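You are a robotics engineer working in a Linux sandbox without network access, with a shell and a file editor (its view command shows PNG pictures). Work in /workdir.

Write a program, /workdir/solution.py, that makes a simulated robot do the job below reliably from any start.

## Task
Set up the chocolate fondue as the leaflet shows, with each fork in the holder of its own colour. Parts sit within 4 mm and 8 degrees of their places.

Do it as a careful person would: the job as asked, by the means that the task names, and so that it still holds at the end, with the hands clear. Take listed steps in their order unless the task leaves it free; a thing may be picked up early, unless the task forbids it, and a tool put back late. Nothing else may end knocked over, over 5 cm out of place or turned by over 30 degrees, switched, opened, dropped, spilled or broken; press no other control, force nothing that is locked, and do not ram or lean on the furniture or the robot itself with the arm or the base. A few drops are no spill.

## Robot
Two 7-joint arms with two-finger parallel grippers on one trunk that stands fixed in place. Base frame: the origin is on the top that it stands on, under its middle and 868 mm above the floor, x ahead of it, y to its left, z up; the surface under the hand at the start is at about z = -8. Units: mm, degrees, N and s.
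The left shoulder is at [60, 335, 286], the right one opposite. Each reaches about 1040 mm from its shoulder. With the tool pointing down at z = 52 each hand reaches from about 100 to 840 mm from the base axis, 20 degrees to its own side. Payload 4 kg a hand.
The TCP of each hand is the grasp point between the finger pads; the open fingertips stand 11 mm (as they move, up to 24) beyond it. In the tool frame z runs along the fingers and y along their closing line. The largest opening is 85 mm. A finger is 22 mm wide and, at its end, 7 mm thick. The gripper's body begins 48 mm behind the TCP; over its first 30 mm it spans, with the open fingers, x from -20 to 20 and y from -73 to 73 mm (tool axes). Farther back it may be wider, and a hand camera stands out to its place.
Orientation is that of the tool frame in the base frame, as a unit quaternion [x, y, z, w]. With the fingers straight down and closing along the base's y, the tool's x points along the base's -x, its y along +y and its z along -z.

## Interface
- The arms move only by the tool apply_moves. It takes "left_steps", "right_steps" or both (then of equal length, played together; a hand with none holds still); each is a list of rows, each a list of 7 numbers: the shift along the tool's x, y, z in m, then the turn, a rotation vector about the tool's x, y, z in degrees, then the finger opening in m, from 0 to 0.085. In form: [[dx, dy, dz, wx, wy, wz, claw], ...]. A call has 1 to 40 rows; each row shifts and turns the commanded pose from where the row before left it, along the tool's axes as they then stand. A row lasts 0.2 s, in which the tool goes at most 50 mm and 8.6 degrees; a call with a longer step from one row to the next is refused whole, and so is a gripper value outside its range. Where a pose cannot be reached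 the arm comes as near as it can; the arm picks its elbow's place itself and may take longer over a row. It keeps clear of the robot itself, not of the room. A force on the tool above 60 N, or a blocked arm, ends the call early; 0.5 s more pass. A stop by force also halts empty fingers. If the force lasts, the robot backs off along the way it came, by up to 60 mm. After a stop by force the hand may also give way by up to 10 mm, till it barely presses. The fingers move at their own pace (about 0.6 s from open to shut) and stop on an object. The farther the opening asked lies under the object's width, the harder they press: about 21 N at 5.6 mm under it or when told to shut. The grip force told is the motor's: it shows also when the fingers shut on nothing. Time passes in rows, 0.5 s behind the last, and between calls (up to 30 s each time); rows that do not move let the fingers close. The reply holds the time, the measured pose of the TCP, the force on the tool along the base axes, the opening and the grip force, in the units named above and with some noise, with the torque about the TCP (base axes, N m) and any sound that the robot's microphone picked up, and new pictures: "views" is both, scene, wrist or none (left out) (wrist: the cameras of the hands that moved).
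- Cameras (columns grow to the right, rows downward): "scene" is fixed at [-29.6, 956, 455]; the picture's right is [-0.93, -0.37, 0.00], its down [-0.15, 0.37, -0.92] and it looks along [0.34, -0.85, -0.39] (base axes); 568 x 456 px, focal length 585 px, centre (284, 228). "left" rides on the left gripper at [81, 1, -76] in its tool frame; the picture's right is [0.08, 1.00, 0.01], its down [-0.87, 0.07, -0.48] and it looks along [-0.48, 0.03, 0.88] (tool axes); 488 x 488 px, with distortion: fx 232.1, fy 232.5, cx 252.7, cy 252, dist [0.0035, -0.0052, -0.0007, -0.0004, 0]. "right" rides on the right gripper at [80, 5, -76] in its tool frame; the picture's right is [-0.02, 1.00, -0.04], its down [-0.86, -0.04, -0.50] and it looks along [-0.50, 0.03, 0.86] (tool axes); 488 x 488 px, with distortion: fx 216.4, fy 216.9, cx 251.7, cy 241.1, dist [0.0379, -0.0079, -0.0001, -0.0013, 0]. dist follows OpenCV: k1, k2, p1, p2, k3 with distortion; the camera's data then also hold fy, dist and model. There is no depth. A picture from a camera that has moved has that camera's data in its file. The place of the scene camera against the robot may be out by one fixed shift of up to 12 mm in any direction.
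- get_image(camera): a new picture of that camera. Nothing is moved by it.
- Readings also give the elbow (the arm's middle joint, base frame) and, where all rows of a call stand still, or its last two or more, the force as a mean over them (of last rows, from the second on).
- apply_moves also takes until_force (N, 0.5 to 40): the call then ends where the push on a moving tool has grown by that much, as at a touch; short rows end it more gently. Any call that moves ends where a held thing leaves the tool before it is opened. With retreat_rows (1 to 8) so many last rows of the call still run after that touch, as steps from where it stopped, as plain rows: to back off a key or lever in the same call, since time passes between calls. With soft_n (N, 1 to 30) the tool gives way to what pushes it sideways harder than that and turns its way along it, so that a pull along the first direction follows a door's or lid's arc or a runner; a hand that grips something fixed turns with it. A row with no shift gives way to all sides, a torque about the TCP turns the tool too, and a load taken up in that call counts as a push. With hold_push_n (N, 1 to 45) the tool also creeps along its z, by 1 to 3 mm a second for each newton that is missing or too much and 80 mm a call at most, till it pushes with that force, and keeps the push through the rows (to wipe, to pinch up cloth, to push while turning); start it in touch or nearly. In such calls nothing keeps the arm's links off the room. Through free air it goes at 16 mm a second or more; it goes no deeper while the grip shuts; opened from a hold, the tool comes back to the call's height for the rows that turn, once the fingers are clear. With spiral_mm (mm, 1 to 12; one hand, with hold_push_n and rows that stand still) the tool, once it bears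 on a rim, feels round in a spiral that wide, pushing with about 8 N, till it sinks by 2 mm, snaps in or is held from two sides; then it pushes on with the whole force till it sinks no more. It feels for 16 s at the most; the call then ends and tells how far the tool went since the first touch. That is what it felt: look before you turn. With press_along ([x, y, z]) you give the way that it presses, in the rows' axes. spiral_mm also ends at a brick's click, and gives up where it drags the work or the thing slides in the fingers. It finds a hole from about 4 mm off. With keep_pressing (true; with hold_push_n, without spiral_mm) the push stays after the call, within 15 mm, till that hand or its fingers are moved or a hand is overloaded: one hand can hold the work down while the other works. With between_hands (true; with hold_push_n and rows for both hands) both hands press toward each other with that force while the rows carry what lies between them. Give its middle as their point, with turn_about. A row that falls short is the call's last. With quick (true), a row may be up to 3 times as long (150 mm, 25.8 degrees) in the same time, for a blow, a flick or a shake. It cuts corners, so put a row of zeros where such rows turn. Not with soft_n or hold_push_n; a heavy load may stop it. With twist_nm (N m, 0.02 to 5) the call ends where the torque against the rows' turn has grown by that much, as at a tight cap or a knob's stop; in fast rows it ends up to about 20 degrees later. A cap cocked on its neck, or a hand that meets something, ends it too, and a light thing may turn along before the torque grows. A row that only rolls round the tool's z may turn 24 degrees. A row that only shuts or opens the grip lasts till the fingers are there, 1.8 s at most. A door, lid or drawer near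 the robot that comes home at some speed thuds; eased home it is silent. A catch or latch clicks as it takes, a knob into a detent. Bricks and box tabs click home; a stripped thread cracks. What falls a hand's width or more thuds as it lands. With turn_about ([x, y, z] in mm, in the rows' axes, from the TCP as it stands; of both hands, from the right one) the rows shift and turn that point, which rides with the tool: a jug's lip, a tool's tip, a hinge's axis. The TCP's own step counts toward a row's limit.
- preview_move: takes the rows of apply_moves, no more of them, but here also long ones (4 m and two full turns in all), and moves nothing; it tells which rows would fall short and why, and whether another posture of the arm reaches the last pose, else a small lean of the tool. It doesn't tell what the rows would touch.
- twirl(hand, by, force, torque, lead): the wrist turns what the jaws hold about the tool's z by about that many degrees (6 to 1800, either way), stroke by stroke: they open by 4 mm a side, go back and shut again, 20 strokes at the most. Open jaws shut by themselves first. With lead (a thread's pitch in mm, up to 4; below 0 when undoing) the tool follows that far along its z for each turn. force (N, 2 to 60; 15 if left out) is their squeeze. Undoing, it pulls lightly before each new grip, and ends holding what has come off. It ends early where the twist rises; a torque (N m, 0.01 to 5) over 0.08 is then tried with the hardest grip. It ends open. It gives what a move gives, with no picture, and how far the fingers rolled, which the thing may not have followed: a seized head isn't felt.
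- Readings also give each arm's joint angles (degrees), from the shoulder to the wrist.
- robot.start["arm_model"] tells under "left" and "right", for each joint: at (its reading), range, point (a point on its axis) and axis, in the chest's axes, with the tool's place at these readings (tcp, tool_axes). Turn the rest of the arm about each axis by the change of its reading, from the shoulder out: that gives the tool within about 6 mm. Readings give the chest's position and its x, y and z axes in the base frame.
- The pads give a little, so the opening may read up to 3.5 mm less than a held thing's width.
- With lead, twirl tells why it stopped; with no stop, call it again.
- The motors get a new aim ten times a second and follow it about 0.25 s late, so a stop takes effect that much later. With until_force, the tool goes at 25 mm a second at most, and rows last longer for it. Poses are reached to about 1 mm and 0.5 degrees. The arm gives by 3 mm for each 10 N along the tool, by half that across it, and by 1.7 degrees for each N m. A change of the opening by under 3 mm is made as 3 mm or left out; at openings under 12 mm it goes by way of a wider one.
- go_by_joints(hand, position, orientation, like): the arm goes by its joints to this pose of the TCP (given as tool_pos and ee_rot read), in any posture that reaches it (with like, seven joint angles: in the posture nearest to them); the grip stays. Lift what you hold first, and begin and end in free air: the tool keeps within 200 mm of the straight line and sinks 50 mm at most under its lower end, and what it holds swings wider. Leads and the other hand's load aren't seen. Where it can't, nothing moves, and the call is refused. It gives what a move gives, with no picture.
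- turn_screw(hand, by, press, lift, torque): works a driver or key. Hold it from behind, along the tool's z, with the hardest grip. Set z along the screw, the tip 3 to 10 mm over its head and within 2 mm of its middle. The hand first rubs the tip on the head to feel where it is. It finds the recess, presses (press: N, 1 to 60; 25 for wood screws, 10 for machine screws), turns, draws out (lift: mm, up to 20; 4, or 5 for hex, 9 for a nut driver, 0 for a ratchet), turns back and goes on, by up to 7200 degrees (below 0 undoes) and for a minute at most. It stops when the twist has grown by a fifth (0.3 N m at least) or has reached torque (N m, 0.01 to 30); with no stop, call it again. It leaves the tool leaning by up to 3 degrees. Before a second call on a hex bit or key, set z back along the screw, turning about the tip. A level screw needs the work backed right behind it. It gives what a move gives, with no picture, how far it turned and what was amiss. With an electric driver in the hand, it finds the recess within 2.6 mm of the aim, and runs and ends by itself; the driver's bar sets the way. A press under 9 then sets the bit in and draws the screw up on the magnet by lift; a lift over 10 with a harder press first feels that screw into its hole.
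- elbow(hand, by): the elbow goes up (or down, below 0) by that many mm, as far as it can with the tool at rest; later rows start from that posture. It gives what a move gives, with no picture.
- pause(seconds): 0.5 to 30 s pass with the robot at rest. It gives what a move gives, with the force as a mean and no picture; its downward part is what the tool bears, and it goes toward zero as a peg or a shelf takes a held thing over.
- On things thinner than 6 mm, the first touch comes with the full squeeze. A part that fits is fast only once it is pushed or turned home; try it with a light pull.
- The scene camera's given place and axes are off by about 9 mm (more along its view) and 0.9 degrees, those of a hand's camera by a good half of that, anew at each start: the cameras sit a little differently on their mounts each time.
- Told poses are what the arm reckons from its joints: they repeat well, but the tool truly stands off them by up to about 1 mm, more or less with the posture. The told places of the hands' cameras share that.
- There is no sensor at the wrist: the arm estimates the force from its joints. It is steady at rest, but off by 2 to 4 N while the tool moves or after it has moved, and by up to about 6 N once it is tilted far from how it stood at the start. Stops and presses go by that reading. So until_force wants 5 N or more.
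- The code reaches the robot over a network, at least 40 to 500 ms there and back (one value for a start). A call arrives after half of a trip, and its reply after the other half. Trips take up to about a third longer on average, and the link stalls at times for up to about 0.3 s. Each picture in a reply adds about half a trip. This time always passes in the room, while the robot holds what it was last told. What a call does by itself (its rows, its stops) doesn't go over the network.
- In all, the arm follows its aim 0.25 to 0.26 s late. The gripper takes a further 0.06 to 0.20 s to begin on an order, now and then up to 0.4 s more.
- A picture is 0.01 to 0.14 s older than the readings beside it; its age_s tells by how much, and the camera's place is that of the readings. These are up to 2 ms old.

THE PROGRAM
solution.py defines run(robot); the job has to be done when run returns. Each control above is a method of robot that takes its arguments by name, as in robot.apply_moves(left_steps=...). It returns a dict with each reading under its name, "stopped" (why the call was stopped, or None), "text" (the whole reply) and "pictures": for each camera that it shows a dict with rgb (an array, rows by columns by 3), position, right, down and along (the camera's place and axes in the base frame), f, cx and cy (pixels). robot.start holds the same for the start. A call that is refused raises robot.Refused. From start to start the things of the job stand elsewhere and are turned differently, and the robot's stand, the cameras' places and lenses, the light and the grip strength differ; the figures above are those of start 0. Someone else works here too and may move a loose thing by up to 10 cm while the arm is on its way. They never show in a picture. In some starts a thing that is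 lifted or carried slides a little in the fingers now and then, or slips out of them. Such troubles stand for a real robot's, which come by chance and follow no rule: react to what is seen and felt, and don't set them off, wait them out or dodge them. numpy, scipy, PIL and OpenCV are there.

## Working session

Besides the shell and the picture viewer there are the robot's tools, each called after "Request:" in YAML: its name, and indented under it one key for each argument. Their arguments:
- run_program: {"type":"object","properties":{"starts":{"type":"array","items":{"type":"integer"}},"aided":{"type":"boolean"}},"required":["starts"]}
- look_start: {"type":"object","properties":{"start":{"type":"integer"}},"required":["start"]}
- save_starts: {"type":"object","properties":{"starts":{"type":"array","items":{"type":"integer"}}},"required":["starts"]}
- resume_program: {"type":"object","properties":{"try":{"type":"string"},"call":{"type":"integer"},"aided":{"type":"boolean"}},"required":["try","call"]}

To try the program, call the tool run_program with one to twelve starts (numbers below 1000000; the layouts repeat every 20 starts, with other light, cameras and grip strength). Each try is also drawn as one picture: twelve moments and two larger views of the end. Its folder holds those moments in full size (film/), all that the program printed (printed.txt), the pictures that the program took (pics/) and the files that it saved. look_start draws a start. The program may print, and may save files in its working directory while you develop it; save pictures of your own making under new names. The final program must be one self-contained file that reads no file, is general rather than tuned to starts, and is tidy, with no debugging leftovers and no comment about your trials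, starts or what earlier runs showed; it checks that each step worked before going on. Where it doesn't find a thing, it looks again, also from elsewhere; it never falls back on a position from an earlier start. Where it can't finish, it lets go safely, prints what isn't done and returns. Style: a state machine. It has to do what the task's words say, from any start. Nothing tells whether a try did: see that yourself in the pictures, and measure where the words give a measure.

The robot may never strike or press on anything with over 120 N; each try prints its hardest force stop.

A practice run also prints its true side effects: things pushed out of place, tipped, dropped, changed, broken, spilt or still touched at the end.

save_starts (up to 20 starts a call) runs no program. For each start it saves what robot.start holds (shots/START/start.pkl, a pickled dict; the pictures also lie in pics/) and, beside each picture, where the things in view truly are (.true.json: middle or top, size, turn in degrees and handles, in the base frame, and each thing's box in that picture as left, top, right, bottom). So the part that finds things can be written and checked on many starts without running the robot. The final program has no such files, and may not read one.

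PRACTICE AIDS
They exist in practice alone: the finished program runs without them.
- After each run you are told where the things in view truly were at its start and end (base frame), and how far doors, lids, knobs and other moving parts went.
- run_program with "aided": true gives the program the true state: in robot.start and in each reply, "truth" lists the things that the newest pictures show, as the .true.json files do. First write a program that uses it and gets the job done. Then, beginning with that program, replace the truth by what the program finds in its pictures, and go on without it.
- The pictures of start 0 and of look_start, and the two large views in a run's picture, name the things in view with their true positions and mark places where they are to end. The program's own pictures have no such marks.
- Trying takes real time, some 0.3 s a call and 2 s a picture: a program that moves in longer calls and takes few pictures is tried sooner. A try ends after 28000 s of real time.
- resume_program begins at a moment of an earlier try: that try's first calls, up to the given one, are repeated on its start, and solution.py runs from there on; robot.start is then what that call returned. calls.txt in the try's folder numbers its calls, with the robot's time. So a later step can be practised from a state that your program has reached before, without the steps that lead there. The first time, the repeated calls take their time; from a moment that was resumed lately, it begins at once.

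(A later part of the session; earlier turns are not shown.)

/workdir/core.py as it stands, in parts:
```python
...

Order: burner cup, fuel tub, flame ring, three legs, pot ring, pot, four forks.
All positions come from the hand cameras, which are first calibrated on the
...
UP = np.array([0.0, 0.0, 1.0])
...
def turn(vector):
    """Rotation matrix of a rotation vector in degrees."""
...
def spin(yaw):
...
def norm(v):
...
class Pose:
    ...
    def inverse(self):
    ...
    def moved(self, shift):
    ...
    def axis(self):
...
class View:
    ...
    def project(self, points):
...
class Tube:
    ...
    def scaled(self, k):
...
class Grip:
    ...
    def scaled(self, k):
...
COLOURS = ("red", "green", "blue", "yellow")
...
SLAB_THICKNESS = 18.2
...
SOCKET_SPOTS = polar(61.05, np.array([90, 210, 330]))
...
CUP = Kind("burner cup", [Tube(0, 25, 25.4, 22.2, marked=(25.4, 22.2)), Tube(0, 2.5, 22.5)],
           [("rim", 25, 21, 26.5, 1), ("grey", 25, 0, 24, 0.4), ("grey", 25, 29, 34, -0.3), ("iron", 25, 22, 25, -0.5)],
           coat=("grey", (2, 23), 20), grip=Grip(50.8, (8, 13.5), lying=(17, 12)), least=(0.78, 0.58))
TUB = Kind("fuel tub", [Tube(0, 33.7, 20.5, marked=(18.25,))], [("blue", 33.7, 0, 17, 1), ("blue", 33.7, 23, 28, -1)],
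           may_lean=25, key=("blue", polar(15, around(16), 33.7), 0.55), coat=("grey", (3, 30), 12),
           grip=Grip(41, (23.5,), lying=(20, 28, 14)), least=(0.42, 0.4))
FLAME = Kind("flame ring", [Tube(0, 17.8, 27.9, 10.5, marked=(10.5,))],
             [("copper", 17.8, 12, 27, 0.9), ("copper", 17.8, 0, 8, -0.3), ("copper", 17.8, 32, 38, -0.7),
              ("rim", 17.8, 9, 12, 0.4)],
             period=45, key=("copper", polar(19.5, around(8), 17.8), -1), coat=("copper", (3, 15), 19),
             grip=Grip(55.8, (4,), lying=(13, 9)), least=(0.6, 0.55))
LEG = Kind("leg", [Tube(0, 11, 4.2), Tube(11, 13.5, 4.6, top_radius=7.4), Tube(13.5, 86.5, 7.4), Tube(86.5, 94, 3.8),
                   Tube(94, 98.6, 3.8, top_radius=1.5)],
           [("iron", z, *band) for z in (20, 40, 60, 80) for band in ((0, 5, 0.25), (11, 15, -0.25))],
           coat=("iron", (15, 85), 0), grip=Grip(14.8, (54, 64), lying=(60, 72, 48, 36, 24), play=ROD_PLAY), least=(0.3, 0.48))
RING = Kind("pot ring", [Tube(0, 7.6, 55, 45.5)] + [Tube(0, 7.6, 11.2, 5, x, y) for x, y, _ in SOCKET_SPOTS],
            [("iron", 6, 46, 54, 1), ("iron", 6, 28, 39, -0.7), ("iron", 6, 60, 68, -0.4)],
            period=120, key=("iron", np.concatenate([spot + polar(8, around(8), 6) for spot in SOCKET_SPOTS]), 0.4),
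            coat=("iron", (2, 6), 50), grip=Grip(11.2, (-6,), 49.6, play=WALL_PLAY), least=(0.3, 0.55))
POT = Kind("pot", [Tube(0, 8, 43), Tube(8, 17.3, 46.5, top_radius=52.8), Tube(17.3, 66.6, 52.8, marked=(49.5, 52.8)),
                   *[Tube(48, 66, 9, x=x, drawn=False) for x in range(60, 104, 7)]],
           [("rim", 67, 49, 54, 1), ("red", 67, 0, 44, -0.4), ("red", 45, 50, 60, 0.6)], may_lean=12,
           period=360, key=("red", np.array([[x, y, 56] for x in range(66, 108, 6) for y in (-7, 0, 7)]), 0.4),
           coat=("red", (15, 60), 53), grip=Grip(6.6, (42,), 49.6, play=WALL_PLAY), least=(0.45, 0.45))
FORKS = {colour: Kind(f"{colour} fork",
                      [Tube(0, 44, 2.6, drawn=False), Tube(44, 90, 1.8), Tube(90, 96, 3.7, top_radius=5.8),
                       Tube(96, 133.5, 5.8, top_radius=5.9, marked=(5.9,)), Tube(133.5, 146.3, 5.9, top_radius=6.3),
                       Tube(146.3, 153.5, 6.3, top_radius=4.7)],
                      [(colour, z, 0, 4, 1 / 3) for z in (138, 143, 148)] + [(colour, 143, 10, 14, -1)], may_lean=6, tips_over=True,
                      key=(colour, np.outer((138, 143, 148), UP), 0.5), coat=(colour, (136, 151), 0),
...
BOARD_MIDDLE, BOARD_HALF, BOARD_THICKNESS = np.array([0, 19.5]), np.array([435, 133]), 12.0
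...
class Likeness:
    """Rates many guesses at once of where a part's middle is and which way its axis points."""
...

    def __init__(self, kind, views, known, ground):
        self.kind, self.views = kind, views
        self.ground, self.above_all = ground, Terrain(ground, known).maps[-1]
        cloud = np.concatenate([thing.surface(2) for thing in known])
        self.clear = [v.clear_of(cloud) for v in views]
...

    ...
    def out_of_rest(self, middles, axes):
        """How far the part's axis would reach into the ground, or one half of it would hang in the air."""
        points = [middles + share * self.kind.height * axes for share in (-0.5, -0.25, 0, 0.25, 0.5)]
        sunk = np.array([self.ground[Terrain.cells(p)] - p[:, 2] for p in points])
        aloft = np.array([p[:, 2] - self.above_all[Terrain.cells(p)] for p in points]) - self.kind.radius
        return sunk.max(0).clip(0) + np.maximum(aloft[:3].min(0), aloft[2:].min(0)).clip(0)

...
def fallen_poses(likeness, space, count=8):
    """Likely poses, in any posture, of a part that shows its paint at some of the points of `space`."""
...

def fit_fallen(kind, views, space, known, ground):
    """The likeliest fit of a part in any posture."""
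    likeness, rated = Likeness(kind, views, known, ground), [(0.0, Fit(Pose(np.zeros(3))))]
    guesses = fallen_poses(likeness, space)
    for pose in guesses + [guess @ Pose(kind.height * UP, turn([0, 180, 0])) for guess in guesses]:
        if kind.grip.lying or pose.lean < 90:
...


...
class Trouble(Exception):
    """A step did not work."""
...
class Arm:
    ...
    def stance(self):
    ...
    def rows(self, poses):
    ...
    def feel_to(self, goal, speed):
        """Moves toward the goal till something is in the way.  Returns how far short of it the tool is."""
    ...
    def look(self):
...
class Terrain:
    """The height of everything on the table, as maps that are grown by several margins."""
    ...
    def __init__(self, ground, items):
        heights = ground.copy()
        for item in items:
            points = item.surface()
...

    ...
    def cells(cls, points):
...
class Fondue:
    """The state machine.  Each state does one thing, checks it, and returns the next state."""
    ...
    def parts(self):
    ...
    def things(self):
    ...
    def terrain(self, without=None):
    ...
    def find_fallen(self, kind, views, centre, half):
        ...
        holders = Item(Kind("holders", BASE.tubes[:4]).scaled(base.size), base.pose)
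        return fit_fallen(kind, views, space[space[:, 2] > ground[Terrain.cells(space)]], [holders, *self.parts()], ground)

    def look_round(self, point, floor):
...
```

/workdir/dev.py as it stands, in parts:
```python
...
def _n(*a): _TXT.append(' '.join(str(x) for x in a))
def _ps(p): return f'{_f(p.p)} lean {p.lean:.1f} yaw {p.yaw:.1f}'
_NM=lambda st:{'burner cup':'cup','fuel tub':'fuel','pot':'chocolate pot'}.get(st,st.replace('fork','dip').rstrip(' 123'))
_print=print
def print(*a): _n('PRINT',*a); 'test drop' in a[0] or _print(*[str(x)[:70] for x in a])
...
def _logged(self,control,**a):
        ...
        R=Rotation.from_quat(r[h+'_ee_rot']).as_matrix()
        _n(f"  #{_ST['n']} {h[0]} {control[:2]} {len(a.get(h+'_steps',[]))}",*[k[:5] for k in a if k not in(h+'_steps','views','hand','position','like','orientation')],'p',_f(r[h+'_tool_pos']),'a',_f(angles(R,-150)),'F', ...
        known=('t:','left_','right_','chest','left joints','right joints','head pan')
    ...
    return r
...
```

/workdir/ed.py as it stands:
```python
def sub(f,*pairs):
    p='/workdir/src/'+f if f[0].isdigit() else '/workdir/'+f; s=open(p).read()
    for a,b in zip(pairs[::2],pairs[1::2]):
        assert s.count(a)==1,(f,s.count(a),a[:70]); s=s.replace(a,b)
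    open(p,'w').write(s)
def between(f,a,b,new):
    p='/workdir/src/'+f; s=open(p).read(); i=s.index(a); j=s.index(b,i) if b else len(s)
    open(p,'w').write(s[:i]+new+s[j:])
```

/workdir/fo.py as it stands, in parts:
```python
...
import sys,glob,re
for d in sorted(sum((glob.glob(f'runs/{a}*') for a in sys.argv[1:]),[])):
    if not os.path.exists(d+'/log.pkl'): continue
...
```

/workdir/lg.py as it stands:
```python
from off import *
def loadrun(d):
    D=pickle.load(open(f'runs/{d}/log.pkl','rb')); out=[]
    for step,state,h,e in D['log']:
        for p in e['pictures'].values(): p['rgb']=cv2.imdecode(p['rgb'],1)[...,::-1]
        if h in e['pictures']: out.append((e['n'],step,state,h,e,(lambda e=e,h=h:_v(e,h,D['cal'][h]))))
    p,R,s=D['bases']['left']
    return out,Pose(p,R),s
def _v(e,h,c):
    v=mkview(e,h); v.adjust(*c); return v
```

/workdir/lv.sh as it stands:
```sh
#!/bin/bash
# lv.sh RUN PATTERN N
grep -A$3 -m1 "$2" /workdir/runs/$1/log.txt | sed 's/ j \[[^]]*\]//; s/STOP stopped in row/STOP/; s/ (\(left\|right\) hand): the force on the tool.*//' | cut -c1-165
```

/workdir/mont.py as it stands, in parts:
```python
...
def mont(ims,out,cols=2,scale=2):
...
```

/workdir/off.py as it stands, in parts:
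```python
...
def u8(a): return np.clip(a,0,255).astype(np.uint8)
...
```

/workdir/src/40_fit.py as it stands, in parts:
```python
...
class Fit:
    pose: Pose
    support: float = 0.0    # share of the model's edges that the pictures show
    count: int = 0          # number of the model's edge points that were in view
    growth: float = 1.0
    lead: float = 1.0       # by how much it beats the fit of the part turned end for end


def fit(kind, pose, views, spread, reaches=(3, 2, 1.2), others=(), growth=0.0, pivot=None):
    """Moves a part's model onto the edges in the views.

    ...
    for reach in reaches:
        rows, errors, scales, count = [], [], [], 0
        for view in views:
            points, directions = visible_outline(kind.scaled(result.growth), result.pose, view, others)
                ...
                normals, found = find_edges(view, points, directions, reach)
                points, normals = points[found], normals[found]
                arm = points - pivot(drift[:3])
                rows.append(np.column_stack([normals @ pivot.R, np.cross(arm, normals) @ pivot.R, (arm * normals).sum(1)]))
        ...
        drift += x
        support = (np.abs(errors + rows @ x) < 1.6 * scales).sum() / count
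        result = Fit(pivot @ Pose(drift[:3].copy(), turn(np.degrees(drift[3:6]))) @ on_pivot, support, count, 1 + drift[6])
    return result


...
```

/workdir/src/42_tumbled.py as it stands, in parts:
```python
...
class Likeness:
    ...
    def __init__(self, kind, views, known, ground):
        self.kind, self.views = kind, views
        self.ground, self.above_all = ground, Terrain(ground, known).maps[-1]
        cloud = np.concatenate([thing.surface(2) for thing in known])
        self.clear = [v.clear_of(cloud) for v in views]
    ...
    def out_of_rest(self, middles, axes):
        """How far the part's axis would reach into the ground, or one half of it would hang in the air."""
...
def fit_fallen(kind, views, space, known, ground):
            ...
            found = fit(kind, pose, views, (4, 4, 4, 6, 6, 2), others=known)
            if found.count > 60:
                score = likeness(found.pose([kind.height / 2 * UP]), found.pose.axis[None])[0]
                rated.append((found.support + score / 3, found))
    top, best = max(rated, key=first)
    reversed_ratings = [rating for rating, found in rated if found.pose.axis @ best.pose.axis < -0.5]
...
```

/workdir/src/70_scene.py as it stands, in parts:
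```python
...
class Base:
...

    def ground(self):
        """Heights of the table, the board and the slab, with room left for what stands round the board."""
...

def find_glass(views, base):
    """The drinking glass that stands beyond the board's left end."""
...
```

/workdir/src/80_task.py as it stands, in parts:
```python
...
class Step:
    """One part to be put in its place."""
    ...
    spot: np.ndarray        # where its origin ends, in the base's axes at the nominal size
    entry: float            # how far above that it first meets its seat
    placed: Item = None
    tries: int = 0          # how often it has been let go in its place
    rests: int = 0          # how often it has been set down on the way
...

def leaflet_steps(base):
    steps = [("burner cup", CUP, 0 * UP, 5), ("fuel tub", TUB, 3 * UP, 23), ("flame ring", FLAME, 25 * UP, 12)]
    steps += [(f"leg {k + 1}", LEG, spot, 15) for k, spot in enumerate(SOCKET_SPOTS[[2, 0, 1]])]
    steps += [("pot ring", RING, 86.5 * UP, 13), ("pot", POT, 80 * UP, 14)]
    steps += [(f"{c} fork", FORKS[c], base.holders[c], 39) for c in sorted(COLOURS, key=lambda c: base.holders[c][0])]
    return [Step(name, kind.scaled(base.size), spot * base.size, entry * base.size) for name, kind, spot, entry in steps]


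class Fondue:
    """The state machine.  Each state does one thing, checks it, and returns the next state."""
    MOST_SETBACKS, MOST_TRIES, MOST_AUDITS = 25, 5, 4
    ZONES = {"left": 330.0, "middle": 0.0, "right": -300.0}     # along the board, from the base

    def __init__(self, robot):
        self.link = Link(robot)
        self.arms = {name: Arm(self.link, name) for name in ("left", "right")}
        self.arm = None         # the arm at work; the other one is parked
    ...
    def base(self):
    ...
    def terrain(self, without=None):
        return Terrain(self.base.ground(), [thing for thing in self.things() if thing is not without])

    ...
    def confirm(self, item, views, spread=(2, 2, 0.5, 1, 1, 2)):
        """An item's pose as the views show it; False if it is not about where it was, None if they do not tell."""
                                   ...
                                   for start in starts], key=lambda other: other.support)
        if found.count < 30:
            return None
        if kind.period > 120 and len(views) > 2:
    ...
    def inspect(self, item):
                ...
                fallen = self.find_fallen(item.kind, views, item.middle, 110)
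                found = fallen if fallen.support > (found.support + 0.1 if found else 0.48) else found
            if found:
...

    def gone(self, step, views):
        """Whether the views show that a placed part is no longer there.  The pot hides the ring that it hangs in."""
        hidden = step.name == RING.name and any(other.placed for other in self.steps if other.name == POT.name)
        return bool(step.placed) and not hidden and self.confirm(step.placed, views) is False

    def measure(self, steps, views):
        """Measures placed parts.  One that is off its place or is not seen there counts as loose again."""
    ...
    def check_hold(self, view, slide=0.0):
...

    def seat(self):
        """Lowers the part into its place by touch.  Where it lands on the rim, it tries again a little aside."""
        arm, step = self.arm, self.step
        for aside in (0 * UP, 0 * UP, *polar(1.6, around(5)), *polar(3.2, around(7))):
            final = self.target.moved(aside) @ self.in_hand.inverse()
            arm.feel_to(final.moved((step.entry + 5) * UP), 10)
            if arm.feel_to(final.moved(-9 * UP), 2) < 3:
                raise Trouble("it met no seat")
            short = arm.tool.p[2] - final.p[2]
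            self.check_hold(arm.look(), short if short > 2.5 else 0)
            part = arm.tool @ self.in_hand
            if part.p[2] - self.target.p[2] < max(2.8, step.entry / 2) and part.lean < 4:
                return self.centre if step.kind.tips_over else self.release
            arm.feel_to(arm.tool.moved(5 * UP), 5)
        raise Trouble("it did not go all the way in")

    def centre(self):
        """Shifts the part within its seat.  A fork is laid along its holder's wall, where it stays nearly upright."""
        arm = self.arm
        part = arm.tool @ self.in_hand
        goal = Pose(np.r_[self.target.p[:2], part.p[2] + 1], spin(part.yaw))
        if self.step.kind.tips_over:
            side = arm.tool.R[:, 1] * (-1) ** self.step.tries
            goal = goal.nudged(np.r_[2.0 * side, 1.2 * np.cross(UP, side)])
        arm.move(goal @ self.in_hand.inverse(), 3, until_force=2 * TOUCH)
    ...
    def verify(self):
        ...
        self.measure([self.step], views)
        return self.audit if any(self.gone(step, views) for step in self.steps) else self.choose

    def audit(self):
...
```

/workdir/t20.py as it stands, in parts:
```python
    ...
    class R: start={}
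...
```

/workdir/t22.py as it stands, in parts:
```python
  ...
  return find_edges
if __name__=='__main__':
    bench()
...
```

```bash
cd /workdir && ./lv.sh 020_start88 "leg 1 lift" 32 | cut -c1-140; python3 sh.py 020_start88 172 174 176 180 184 201
```

```text
== leg 1 lift t=399.7
  #173 r ap 8 p [397.4 102.3 130.2] a [-82.8 -4.1 0.2] F [0.1 -0.9 -2.6] gap 13.9  
  #174 r ap 1 p [397.2 102.2 129.9] a [-82.8 -4.1 0.2] F [0.0 -0.9 -2.6] gap 13.9  PIC
     TRUE iron leg [398.0, 103.0, 85.0] z [38.0, 132.0] tilt 0 yaw 56.0
   hold sup 0.33 n 27  d [-0.0 -0.0 -0.3] rot [0.0 -0.0 0.0] -> [397.5 101.7 53.7] lean 1.1 yaw -0.3
== leg 1 carry t=402.9
  #175 r ap 36 p [272.6 -108.1 142.2] a [-255.4 -5.6 0.1] F [0.2 -0.6 -1.3] gap 13.9  
  #176 r ap 1 p [272.7 -108.0 142.4] a [-255.4 -5.6 0.1] F [0.4 -0.7 -1.3] gap 13.9  PIC
     TRUE iron leg [274.0, -111.0, 98.0] z [50.0, 145.0] tilt 2 yaw -116.0
   hold sup 0.50 n 28  d [0.0 -0.1 -0.1] rot [0.0 0.0 0.0] -> [273.0 -109.5 66.0] lean 0.5 yaw -172.9
   base seen ('[-0.04 0.07 -0.08]', -0.05)
== leg 1 seat t=411.8
  #177 r ap 4 until p [272.5 -106.7 126.0] a [-255.5 -5.0 -0.3] F [0.7 0.3 -0.4] gap 13.9 STOP 3
  #178 r ap 3 until p [272.9 -107.0 126.0] a [-255.5 -5.1 -0.0] F [1.8 1.2 -0.7] gap 13.9 STOP 2
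  #179 r ap 21 until p [272.5 -106.7 125.9] a [-255.5 -5.1 0.1] F [0.2 0.0 0.7] gap 13.9 STOP 3
  #180 r ap 1 p [272.6 -106.6 125.9] a [-255.5 -5.1 -0.0] F [0.2 0.1 0.6] gap 13.9  PIC
     TRUE iron leg [274.0, -111.0, 82.0] z [34.0, 130.0] tilt 4 yaw -116.0
   hold sup 0.87 n 47 SLID d [-2.7 0.1 29.6] rot [-0.0 0.0 -0.0] -> [272.7 -107.3 19.7] lean 0.1 yaw -173.0
  part rel target [-0.4 -0.6 0.8] lean 0.1 yaw 0.0
== leg 1 release t=416.9
  #181 r ap 2 p [272.6 -106.6 125.9] a [-255.5 -5.1 -0.0] F [0.5 0.3 0.5] gap 26.1  
  #182 r ap 9 until p [272.5 -107.5 204.0] a [-255.5 -5.1 -0.0] F [0.4 -1.0 -2.3] gap 26.1  
== leg 1 verify t=422.2
  #183 r ap 2 p [272.5 -107.5 203.7] a [-255.5 -5.1 0.1] F [0.4 -1.1 -2.3] gap 70.3  
  #184 r ap 1 p [272.5 -107.5 203.7] a [-255.5 -5.1 0.1] F [0.4 -1.1 -2.4] gap 70.3  PIC
   base seen ('[-0.13 0.23 -0.11]', 0.02)
   confirm leg v1 sup 0.55 n 53 d [1.8 0.9 -0.0] -> [274.3 -107.2 19.0] lean 0.8 yaw -173.0 mid [274.0 -106.5 66.2]
== leg 1 choose t=424.9
  plan leg 2 right [-143 0 -0] held [-142 0 0] open 38 cost 8.8 place [353.4 -47.0 19.0] lean 0.0 yaw -83.0
== leg 2 approach t=424.9
  #186 r ap 20 p [331.2 138.4 171.8] a [-142.6 0.0 0.1] F [3.8 -0.2 0.1] gap 70.3  
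  #187 r ap 1 p [331.2 138.3 172.0] a [-142.6 0.0 0.1] F [4.0 -0.2 -0.1] gap 70.3  PIC
     TRUE iron leg [331.0, 139.0, 50.0] z [3.0, 97.0] tilt 0 yaw 98.0
```

View /workdir/v/a.png

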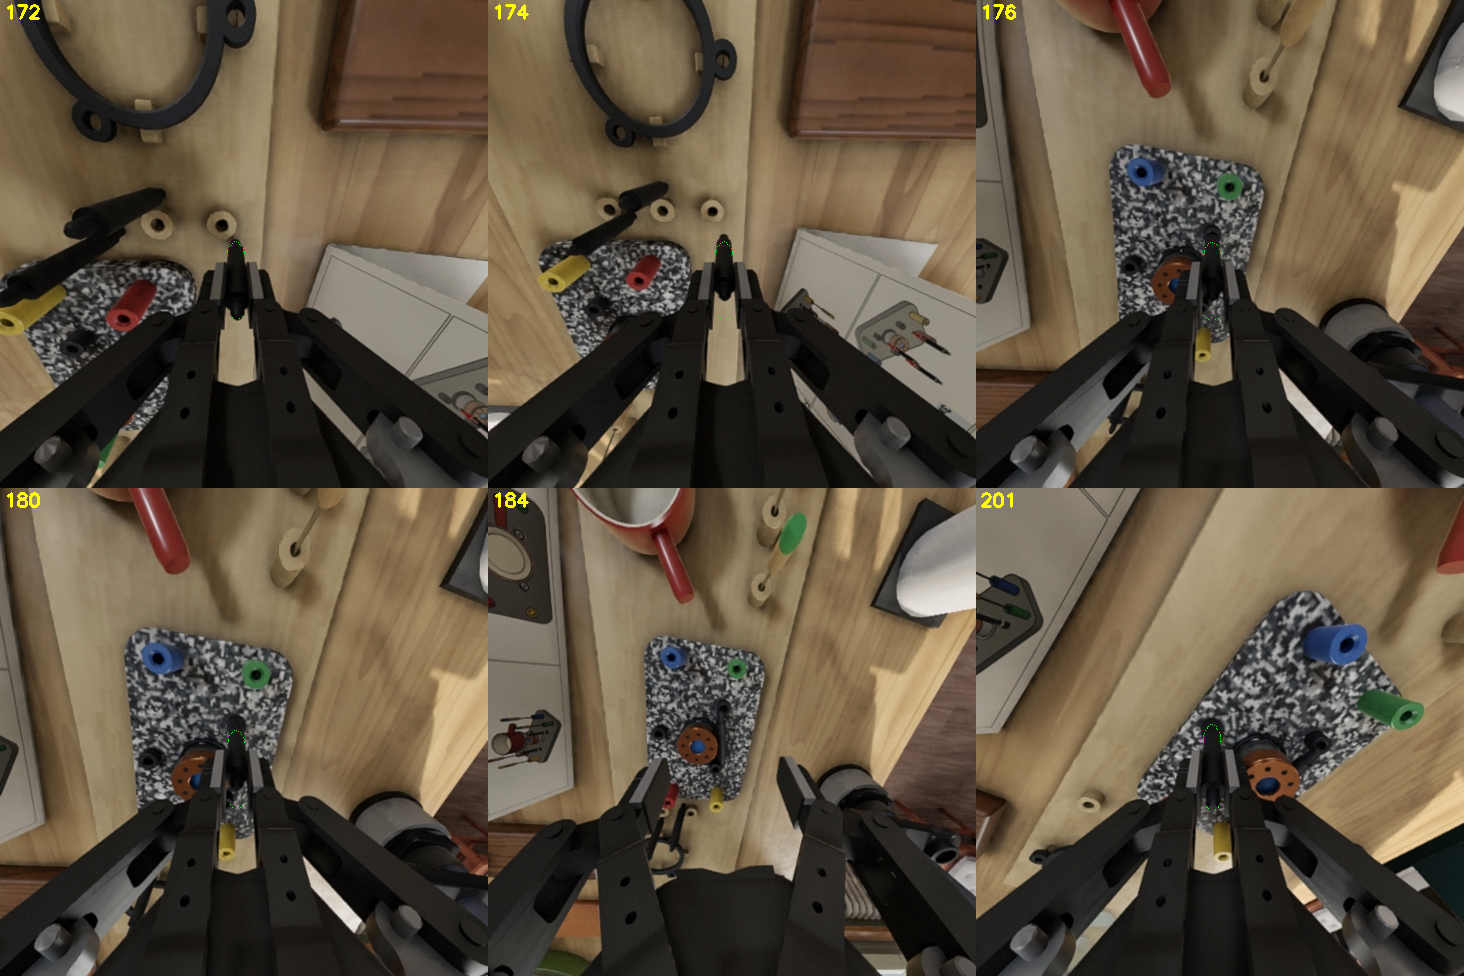

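```bash
cd /workdir && cat > t37.py <<'E'
"""collect in-hand pictures with true offsets -> /tmp/hold_*.pkl"""
from lg import *
import glob,sys
NM=lambda st:{'burner cup':'cup','fuel tub':'fuel','pot':'chocolate pot'}.get(st,st.replace('fork','dip').rstrip(' 123'))
for d in sorted(sum((glob.glob(f'runs/{a}*') for a in sys.argv[1:]),[])):
    if not os.path.exists(d+'/log.pkl'): continue
    D=pickle.load(open(d+'/log.pkl','rb')); s=D['bases']['left'][2]; O=[]; ref=None
    for step,state,h,e in D['log']:
        if h not in e['pictures'] or state not in('grasp','lift','carry','seat','gauge'): continue
        tool=Pose(np.array(e[h+'_tool_pos']),Rotation.from_quat(e[h+'_ee_rot']).as_matrix())
        T=[t for t in e.get('truth') or [] if NM(step) in t['name'] and 'centre' in t]
        if not e.get('in_hand') or e[h+'_finger_gap']<2: continue
        t=min(T,key=lambda t:norm(tool.p-t['centre']),default=None)
        if state=='grasp': g=e['in_hand']
        if t: O.append(dict(d=d[5:],n=e['n'],step=step,state=state,h=h,e={k:v for k,v in e.items() if k!='truth'},cal=D['cal'][h],s=s,g=g,t=t))
    pickle.dump(O,open(f'/tmp/hold_{d[5:]}.pkl','wb'))
E
python3 t37.py 014 016 019 020; ls /tmp/hold_* | wc -l
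python3 - <<'E'
from ed import *
sub('40_fit.py','''    growth: float = 1.0
''','''    growth: float = 1.0
    ends: float = 0.0       # like support, but of those edges that tell where it is along its axis
''','''        rows, errors, scales, count = [], [], [], 0
''','''        rows, errors, scales, count, endwise = [], [], [], 0, 1.0
''','''                points, normals = points[found], normals[found]
''','''                endwise += ((normals @ result.pose.axis) ** 2).sum()
                points, normals = points[found], normals[found]
''','''        support = (np.abs(errors + rows @ x) < 1.6 * scales).sum() / count
        result = Fit(pivot @ Pose(drift[:3].copy(), turn(np.degrees(drift[3:6]))) @ on_pivot, support, count, 1 + drift[6])
''','''        met = np.abs(errors + rows @ x) < 1.6 * scales
        result = Fit(pivot @ Pose(drift[:3].copy(), turn(np.degrees(drift[3:6]))) @ on_pivot, met.sum() / count, count,
                     1 + drift[6], ((rows[met, :3] @ pivot.R.T @ result.pose.axis) ** 2).sum() / endwise)
''')
E
./build.sh dev.py; cat > t38.py <<'E'
from lg import *
from lg import _v
import glob,sys,time
K={'burner cup':CUP,'fuel tub':TUB,'flame ring':FLAME,'leg':LEG,'pot ring':RING,'pot':POT,**{k.name:k for k in FORKS.values()}}
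def load(pat='*',states=('lift','carry'),rods=True):
    for f in sorted(glob.glob(f'/tmp/hold_{pat}.pkl')):
        for o in pickle.load(open(f,'rb')):
            if o['state'] not in states or rods!=('leg' in o['step'] or 'fork' in o['step']): continue
            p=o['e']['pictures'][o['h']]; p['rgb']=cv2.imdecode(p['rgb'],1)[...,::-1]; v=_v(o['e'],o['h'],o['cal']); k=K[o['step'].rstrip(' 123')].scaled(o['s']); pose=v.tool@Pose(*o['g'])
            yield o,v,k,pose,pose(k.height/2*UP)[2]-o['t']['centre'][2]
if __name__=='__main__':
    ims=[]
    for i,(o,v,k,pose,sl) in enumerate(load()):
        if sl>5 or i%47==0:
            print(o['d'],o['n'],o['step'][:6],o['state'],f"sl{sl:.0f} tilt{o['t']['tilt']}",' '.join(f"{fit(k,pose.moved(-d*UP),[v],(.5,.2,1.5,.15,1,.1),(3,1.5,1.2),pivot=v.tool).ends*100:2.0f}" for d in range(0,36,3)))
            c=v.project(pose(k.height*.7*UP)).astype(int); im=cv2.resize(u8(v.colour*1.5)[max(c[1]-70,0):c[1]+70,c[0]-22:c[0]+22],(132,420),interpolation=cv2.INTER_CUBIC); cv2.putText(im,str(o['n']),(4,18),0,.6,(255,255,0),2); ims.append(im)
    mont(ims,'v/a.png',11,1)
E
python3 t38.py
```

```text
33
014_start1 177 leg 1 lift sl1 tilt0 81 30 44 22 54 65 57 10 11 32 24 21
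014_start13 148 leg 1 lift sl18 tilt0 18  7 31 34 60 37 36 40 61 54 53 44
014_start13 150 leg 1 carry sl17 tilt1 24  7  7  5  9 58 56 31 40 44 23 48
014_start13 214 leg 1 carry sl18 tilt2 28 10 12 16 64 59 58 38 51 60 60 55
014_start13 284 leg 1 carry sl18 tilt2 23  8 13  6 58 58 52 40 39 65 61 62
014_start13 355 leg 1 carry sl18 tilt2 24  5 10  4 59 63 62 31 59 56 25 52
014_start13 421 leg 1 carry sl18 tilt3 10 12 12  8 36 59 38 40 63 38 61 37
014_start13 487 leg 1 carry sl18 tilt2 27  7  5  6 55 59 39 55 36 34 48 51
014_start4 183 leg 3 lift sl1 tilt0 69 22 15 11 45 41 36 30 37 46 40 13
014_start7 271 yellow carry sl1 tilt0 72 73  8 13  7 21 24 14  0 13 20 28
016_start11 327 blue f lift sl0 tilt0 72 72 31 27 14 13  0 25 35 37  4  4
019_start63 198 leg 2 lift sl25 tilt0 13 26 54 47 29 24 38 57 57 37 33 54
019_start63 200 leg 2 carry sl25 tilt1 51 30 34 29 24 53 30 41 25 18 29 46
019_start64 164 leg 2 carry sl0 tilt0 23 33 24 58 25 12 35  4 27 40 28 24
019_start67 327 yellow lift sl1 tilt0 51 51 24  8 32 20 14 14 17 14  0  3
019_start67 371 blue f lift sl27 tilt1 12 20 18  6 17 15 22 26 67 57 44 30
019_start67 373 blue f carry sl27 tilt2  3 18  4 15  8 18 16 39 60 60 30 17
020_start70 317 blue f carry sl-0 tilt1 75 33 26 19  6  6 17 12  0 21  6  0
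020_start75 194 leg 3 lift sl0 tilt0 57  9 10 13 24 33 58 52  3 25  4 26
020_start79 211 leg 2 carry sl0 tilt0 38 60 18 50 29 45 37 20 18 37 36 33
020_start88 174 leg 1 lift sl16 tilt0  1  1  1  7 53 50 26 15 31 26 14 46
020_start88 176 leg 1 carry sl15 tilt2 49 28  3 27 38 51 29 18 47 66 46 50
```

View /workdir/v/a.png

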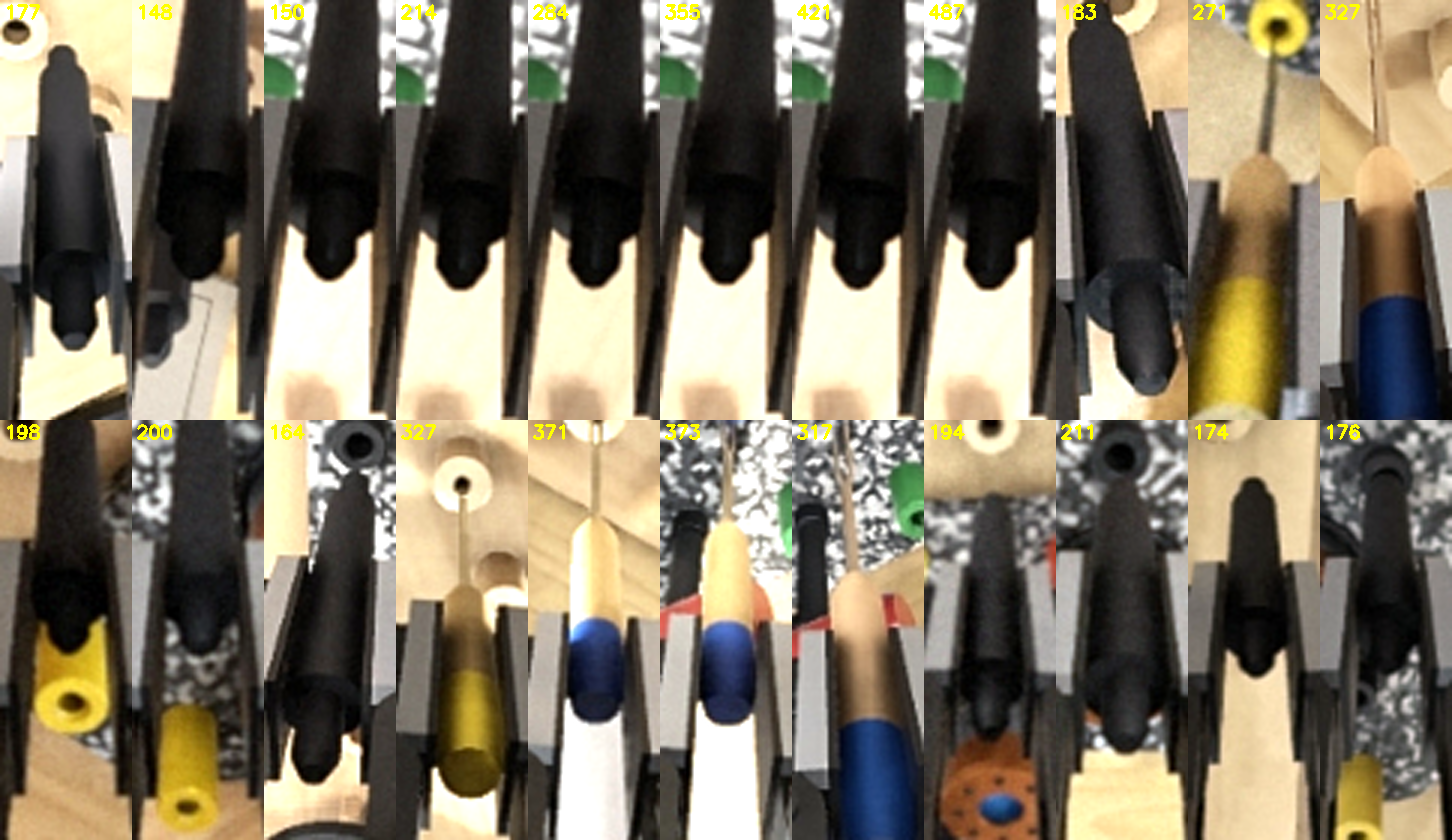

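```bash
cd /workdir && python3 - <<'E'
from ed import *
# back out the ends measure
sub('40_fit.py','''    ends: float = 0.0       # like support, but of those edges that tell where it is along its axis
''','','''rows, errors, scales, count, endwise = [], [], [], 0, 1.0''','''rows, errors, scales, count = [], [], [], 0''',
'''                endwise += ((normals @ result.pose.axis) ** 2).sum()
''','','''        met = np.abs(errors + rows @ x) < 1.6 * scales
        result = Fit(pivot @ Pose(drift[:3].copy(), turn(np.degrees(drift[3:6]))) @ on_pivot, met.sum() / count, count,
                     1 + drift[6], ((rows[met, :3] @ pivot.R.T @ result.pose.axis) ** 2).sum() / endwise)
''','''        support = (np.abs(errors + rows @ x) < 1.6 * scales).sum() / count
        result = Fit(pivot @ Pose(drift[:3].copy(), turn(np.degrees(drift[3:6]))) @ on_pivot, support, count, 1 + drift[6])
''')
between('70_scene.py','    def ground(self)','def find_glass','''    def ground(self, surroundings=False):
        """Heights of the table, the board and the slab; if asked, with room left for what stands round the board."""
        x, y, _ = np.moveaxis(self.pose.inverse()(Terrain.points()), -1, 0) / self.size
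        beside, behind = np.abs(x - BOARD_MIDDLE[0]) - BOARD_HALF[0], y - BOARD_MIDDLE[1] - BOARD_HALF[1]
        on_board = (beside < 0) & (np.abs(y - BOARD_MIDDLE[1]) < BOARD_HALF[1])
        heights = np.where(on_board, 0, -BOARD_THICKNESS)
        heights = np.where((np.abs(x) < 134) & (np.abs(y) < 84), SLAB_THICKNESS, heights)
        if surroundings:
            heights = np.where((x < 0) & (beside > 39) & (y > 0), 42, heights)
            heights = np.where((x < 0) & (beside > 110), 85, heights)
            heights = np.where((behind > 15) & (x < 290), np.minimum(1.9 * (behind - 15), 270), heights)
        return np.float32(self.board_level + heights * self.size)


''')
sub('42_tumbled.py','''            if found.count > 60:
                score = likeness(found.pose([kind.height / 2 * UP]), found.pose.axis[None])[0]
                rated.append((found.support + score / 3, found))
''','''            middle, axis = found.pose([kind.height / 2 * UP]), found.pose.axis[None]
            if found.count > 60 and likeness.out_of_rest(middle, axis)[0] < 5:
                rated.append((found.support + likeness(middle, axis)[0] / 3, found))
''','''        self.ground, self.above_all = ground, Terrain(ground, known).maps[-1]
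''','''        self.ground, self.above_all = ground, Terrain(ground, known).maps[-1] - 15
''')
sub('80_task.py','return Terrain(self.base.ground(), [thing','return Terrain(self.base.ground(surroundings=True), [thing',
'(found.support + 0.1 if found else 0.48)','(found.support + 0.1 if found else 0.44)',
'''    entry: float            # how far above that it first meets its seat
''','''    entry: float            # how far above that it first meets its seat
    cover: str = None       # the later part that hides it
''',
'        if found.count < 30:\n','        if found.count < 15 + 15 * len(views):\n',
'''        return self.audit if any(self.gone(step, views) for step in self.steps) else self.choose
''','''        return self.audit if self.step.name == "leg 3" or any(self.gone(s, views) for s in self.steps) else self.choose
''')
between('80_task.py','def leaflet_steps','class Fondue','''def leaflet_steps(base):
    steps = [Step(CUP.name, CUP, 0 * UP, 5, FLAME.name),
             Step(TUB.name, TUB, 3 * UP, 23, FLAME.name),
             Step(FLAME.name, FLAME, 25 * UP, 12, POT.name),
             *[Step(f"leg {k + 1}", LEG, spot, 15, RING.name) for k, spot in enumerate(SOCKET_SPOTS[[2, 0, 1]])],
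             Step(RING.name, RING, 86.5 * UP, 13, POT.name),
             Step(POT.name, POT, 80 * UP, 14),
             *[Step(FORKS[colour].name, FORKS[colour], base.holders[colour], 39)
               for colour in sorted(COLOURS, key=lambda colour: base.holders[colour][0])]]
    k = base.size
    return [replace(step, kind=step.kind.scaled(k), spot=step.spot * k, entry=step.entry * k) for step in steps]


''')
between('80_task.py','    def gone','    def measure(self','''    def gone(self, step, views):
        """Whether the views show that a placed part is no longer there."""
        hidden = any(other.placed for other in self.steps if other.name == step.cover)
        return bool(step.placed) and not hidden and self.confirm(step.placed, views) is False

''')
between('80_task.py','    def seat(self)','    def centre','''    def seat(self):
        """Lowers the part into its place by touch.

        An early touch means that it is on the rim or has slid down in the fingers.  Unless it is seen to have slid,
        which black iron is not against the base, it is tried further aside till it sinks well below the rim.
        """
        arm, step, rim = self.arm, self.step, 0.0
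        axes = spin(arm.stance[3])[:, :2]
        for aside in self.ASIDES:
            final = self.target.moved(axes @ aside) @ self.in_hand.inverse()
            arm.feel_to(final.moved((rim + step.entry + 5) * UP), 10)
            if arm.feel_to(final.moved(-9 * UP), 2) < 3:
                raise Trouble("it met no seat")
            short = arm.tool.p[2] - final.p[2]
            self.check_hold(arm.look(), short if short > 2.5 and step.kind.coat[0] != "iron" else 0)
            part = arm.tool @ self.in_hand
            if (part.p[2] - self.target.p[2] < max(2.8, step.entry / 2) or rim - short > max(6, 0.7 * step.entry)) \\
                    and part.lean < 4:
                return self.centre if step.kind.tips_over else self.release
            rim = max(rim, short)
            arm.feel_to(arm.tool.moved((step.entry + 5) * UP), 5)
        raise Trouble("it did not go all the way in")

''')
sub('80_task.py','''from the base

    def __init__''','''from the base
    ASIDES = ((0, 0), (0, 0), (2, 0), (-2, 0), (4, 0), (0, 0), (-4, 0), (0, 2), (0, -2),       # along and across the pads
              (6, 0), (-6, 0), (3, 1.5), (-3, 1.5), (3, -1.5), (-3, -1.5), (0, 0))

    def __init__''')
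E
./build.sh dev.py; cat t25.py; for r in 71 74 78 79; do echo "-- $r"; grep -B2 -A3 "may have moved\|slipped" runs/020_start$r/log.txt | grep -v "^  #\|^==\|^--" | cut -c1-150; grep "INSPECTED\|fallen" runs/020_start$r/log.txt | cut -c1-120; done; python3 fo.py 020; grep -h "confirm.*False" runs/020_start{70,71,72,74,76,77,78,79,80,81}/log.txt
```

```text
from t20 import *
from drop import *
KINDS=[(CUP,'cup'),(TUB,'fuel'),(FLAME,'flame'),(LEG,'leg'),(RING,'pot ring'),(POT,'chocolate pot')]+[(FORKS[c],c+' dip') for c in COLOURS]
Z=Fondue.ZONES
for r in map(int,sys.argv[1:]):
  V,b,s,T=scene(r); job,b,s=mkjob(0,b,s); zone=lambda t:min(Z,key=lambda z:abs(b.p[1]+Z[z]-t['centre'][1])); o=[]
  for kind,name in KINDS:
    for t in T:
      if name in t['name'] and t['tilt']<=8: K=kind.scaled(s); job.loose.append(Item(K,settle(K,candidates(K,V[zone(t)],np.r_[(potc(t) if kind is POT else t['centre'])[:2],t['foot_top_z'][0]],(15,15),1)[0][1],V[zone(t)]).pose))
  for kind,name in KINDS:
    K=kind.scaled(s); TT=[t for t in T if name in t['name']]
    for z in [zone(t) for t in TT if t['tilt']>8]:
      F=job.find_fallen(K,V[z],np.array([320,b.p[1]+Z[z],0]),210)
      if not F: o.append(name[:4]+':-'); continue
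      f=F[0]; c=f.pose(K.height/2*UP); t=min(TT,key=lambda t:norm(c-t['centre'])); d=norm(c-(potc(t) if kind is POT else t['centre']))
      riv=max([g.support for g in F if g.pose.axis@f.pose.axis<-.9],default=0); far=max([g.support for g in F if norm(g.pose(K.height/2*UP)-c)>40],default=0)
      if d<10: job.loose.append(Item(K,f.pose))
      o.append(f"{name[:4]}{t['tilt']}{z[0]}:{f.support:.2f}/r{riv:.2f}/f{far:.2f}"+(f"(BAD d{d:.0f} l{f.pose.lean:.0f})" if d>5 or abs(f.pose.lean-t['tilt'])>6 else ''))
  print(r,' '.join(o).replace('0.','.'),flush=True)
-- 71
     TRUE blue dipping fork [213.0, -323.0, 79.0] z [7.0, 152.0] tilt 0 yaw -95.0
PRINT blue fork: it slipped out of the fingers
-- 74
   confirm green fork v1 sup 0.72 n 68 d [-2.1 -1.2 0.3] -> [181.2 -242.8 8.0] lean 8.2 yaw 0.0 mid [190.4 -238.1 79.7]
   confirm blue fork v1 sup 0.86 n 104 d [0.4 0.3 0.1] -> [190.0 -347.6 8.3] lean 1.5 yaw -0.0 mid [188.9 -349.2 80.8]
PRINT The yellow fork may have moved.
   INSPECT yellow fork mid [185.8 -403.1 80.6] lean 0
   INSPECTED ('[185.9 -402.9 80.4]', 0.1, '', '[-0.00 0.00 1.00]')
-- 78
   confirm burner cup v1 sup 0.09 n 117 False
PRINT The burner cup may have moved.
   INSPECT burner cup mid [246.6 353.6 19.0] lean 0
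   INSPECTED ('[272.2 336.2 19.2]', 0.6, '', '[-0.00 -0.01 1.00]')
-- 79
     TRUE fuel paste tub [187.0, 225.0, 23.0] z [6.0, 40.0] tilt 0 yaw -124.0
PRINT fuel tub: it slipped out of the fingers
   confirm fuel tub v1 sup 0.14 n 94 False
PRINT The fuel tub may have moved.
   INSPECT fuel tub mid [187.9 224.6 24.7] lean 4
   INSPECTED ('[196.9 279.1 23.5]', 1.0, '', '[0.01 -0.02 1.00]')
020_start70 R v2.4 a3.3 | G v2.5 a3.3 | B v2.4 a2.8 | Y v2.4 a2.9
020_start71 R v1.7 a2.7 | G v2.6 a3.0 | B v2.5 a2.7 | Y v4.7 v2.7 a2.9
020_start72 R v2.3 a3.0 | G v2.6 a2.9 | B v3.0 a2.7 | Y v2.6 a2.7
020_start74 R v2.9 a2.9 | G v1.4 v2.8 a2.7 | B v2.6 a2.7 | Y v2.3 a2.8
020_start75 R  | G  | B  | Y 
020_start76 R v2.5 a2.8 | G v2.7 a3.3 | B v2.3 a2.9 | Y v3.1 a2.7
020_start77 R v2.6 a3.5 v3.5 a2.8 | G v2.9 a3.1 a3.0 | B v3.2 a3.3 a3.3 | Y v2.6 a2.9 a3.0
020_start78 R v2.2 a2.8 | G v2.6 a3.1 | B v2.9 a2.4 | Y v2.6 a2.7
020_start79 R v2.7 a3.1 | G v2.7 a3.1 | B v3.9 v3.1 a3.1 | Y v2.7 a2.9
020_start80 R v2.8 a2.9 | G v2.4 a2.6 | B v2.8 a2.5 | Y v2.4 a2.6
020_start81 R v2.9 a3.3 | G v2.9 a3.0 | B v2.7 a2.9 | Y v3.0 a3.1
020_start88 R  | G  | B  | Y 
   confirm yellow fork v1 sup 0.57 n 102 False
   confirm burner cup v1 sup 0.09 n 117 False
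   confirm fuel tub v1 sup 0.14 n 94 False
```

```bash
cd /workdir && grep "base seen" runs/020_start79/log.txt | tail -3; python3 - <<'E'
from ed import *
sub('42_tumbled.py','''    def __init__(self, kind, views, known, ground):
        self.kind, self.views = kind, views
        self.ground, self.above_all = ground, Terrain(ground, known).maps[-1] - 15
''','''    def __init__(self, kind, views, known, terrain):
        self.kind, self.views, self.known, self.terrain = kind, views, known, terrain
''','''        points = [middles + share * self.kind.height * axes for share in (-0.5, -0.25, 0, 0.25, 0.5)]
        sunk = np.array([self.ground[Terrain.cells(p)] - p[:, 2] for p in points])
        aloft = np.array([p[:, 2] - self.above_all[Terrain.cells(p)] for p in points]) - self.kind.radius
''','''        points = np.array([middles + share * self.kind.height * axes for share in (-0.5, -0.25, 0, 0.25, 0.5)])
        sunk = self.terrain.ground[Terrain.cells(points)] - points[..., 2]
        aloft = points[..., 2] - self.terrain.maps[-1][Terrain.cells(points)] - self.kind.radius
''','''def fit_fallen(kind, views, space, known, ground):
    """The likeliest fit of a part in any posture."""
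    likeness, rated = Likeness(kind, views, known, ground), [(0.0, Fit(Pose(np.zeros(3))))]
    guesses = fallen_poses(likeness, space)
''','''def fit_fallen(likeness, space):
    """The likeliest fit of a part in any posture."""
    kind, views, known = likeness.kind, likeness.views, likeness.known
    guesses, rated = fallen_poses(likeness, space), [(0.0, Fit(Pose(np.zeros(3))))]
''')
sub('60_plan.py','        heights = ground.copy()\n','        self.ground, heights = ground, ground.copy()\n')
sub('80_task.py','''        return fit_fallen(kind, views, space[space[:, 2] > ground[Terrain.cells(space)]], [holders, *self.parts()], ground)
''','''        likeness = Likeness(kind, views, [holders, *self.parts()], Terrain(ground, self.things()))
        return fit_fallen(likeness, space[space[:, 2] > ground[Terrain.cells(space)]])
''')
E
cat > exp5.py <<'E'
# take parts higher up and slanted, while the program believes the planned grasp
_grasp0=Fondue.grasp
def _grasp(self):
    rng=_ST['rng']; nm=self.step.kind.name; most={'leg':27,'burner cup':12,'flame ring':9,'fuel tub':5,'pot':16}.get(nm,27 if 'fork' in nm else 0)
    if self.step.name in _ST['done'] or not most: return _grasp0(self)
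    _ST['done'].add(self.step.name); nominal=self.plan.held; d=rng.uniform(.45,1)*most; a=rng.uniform(-3,3)*(most==27)
    tip=Pose(np.array([0,0,22.])); off=nominal.moved(d*UP)@tip@Pose(np.zeros(3),turn([0,a,0]))@tip.inverse(); _n('FAKE SLIDE',round(d),round(a,1))
    self.plan.held=off
    try: out=_grasp0(self)
    finally: self.plan.held=nominal
    self.in_hand=self.grasped=self.grasped@off@nominal.inverse(); return out
Fondue.grasp=_grasp
_run=run
def run(robot):
    _ST['rng']=np.random.default_rng(int(np.sum(robot.start['pictures']['scene']['rgb'][:50]))); _ST['done']=set(); _run(robot)
E
./build.sh dev.py exp5.py; python3 -m pyflakes core.py 2>&1 | head
```

```text
   base seen ('[0.17 0.37 -0.02]', 0.06)
   base seen ('[0.01 0.15 -0.09]', 0.02)
   base seen ('[-0.08 0.04 -0.15]', -0.0)
python3.13: No module named pyflakes
```

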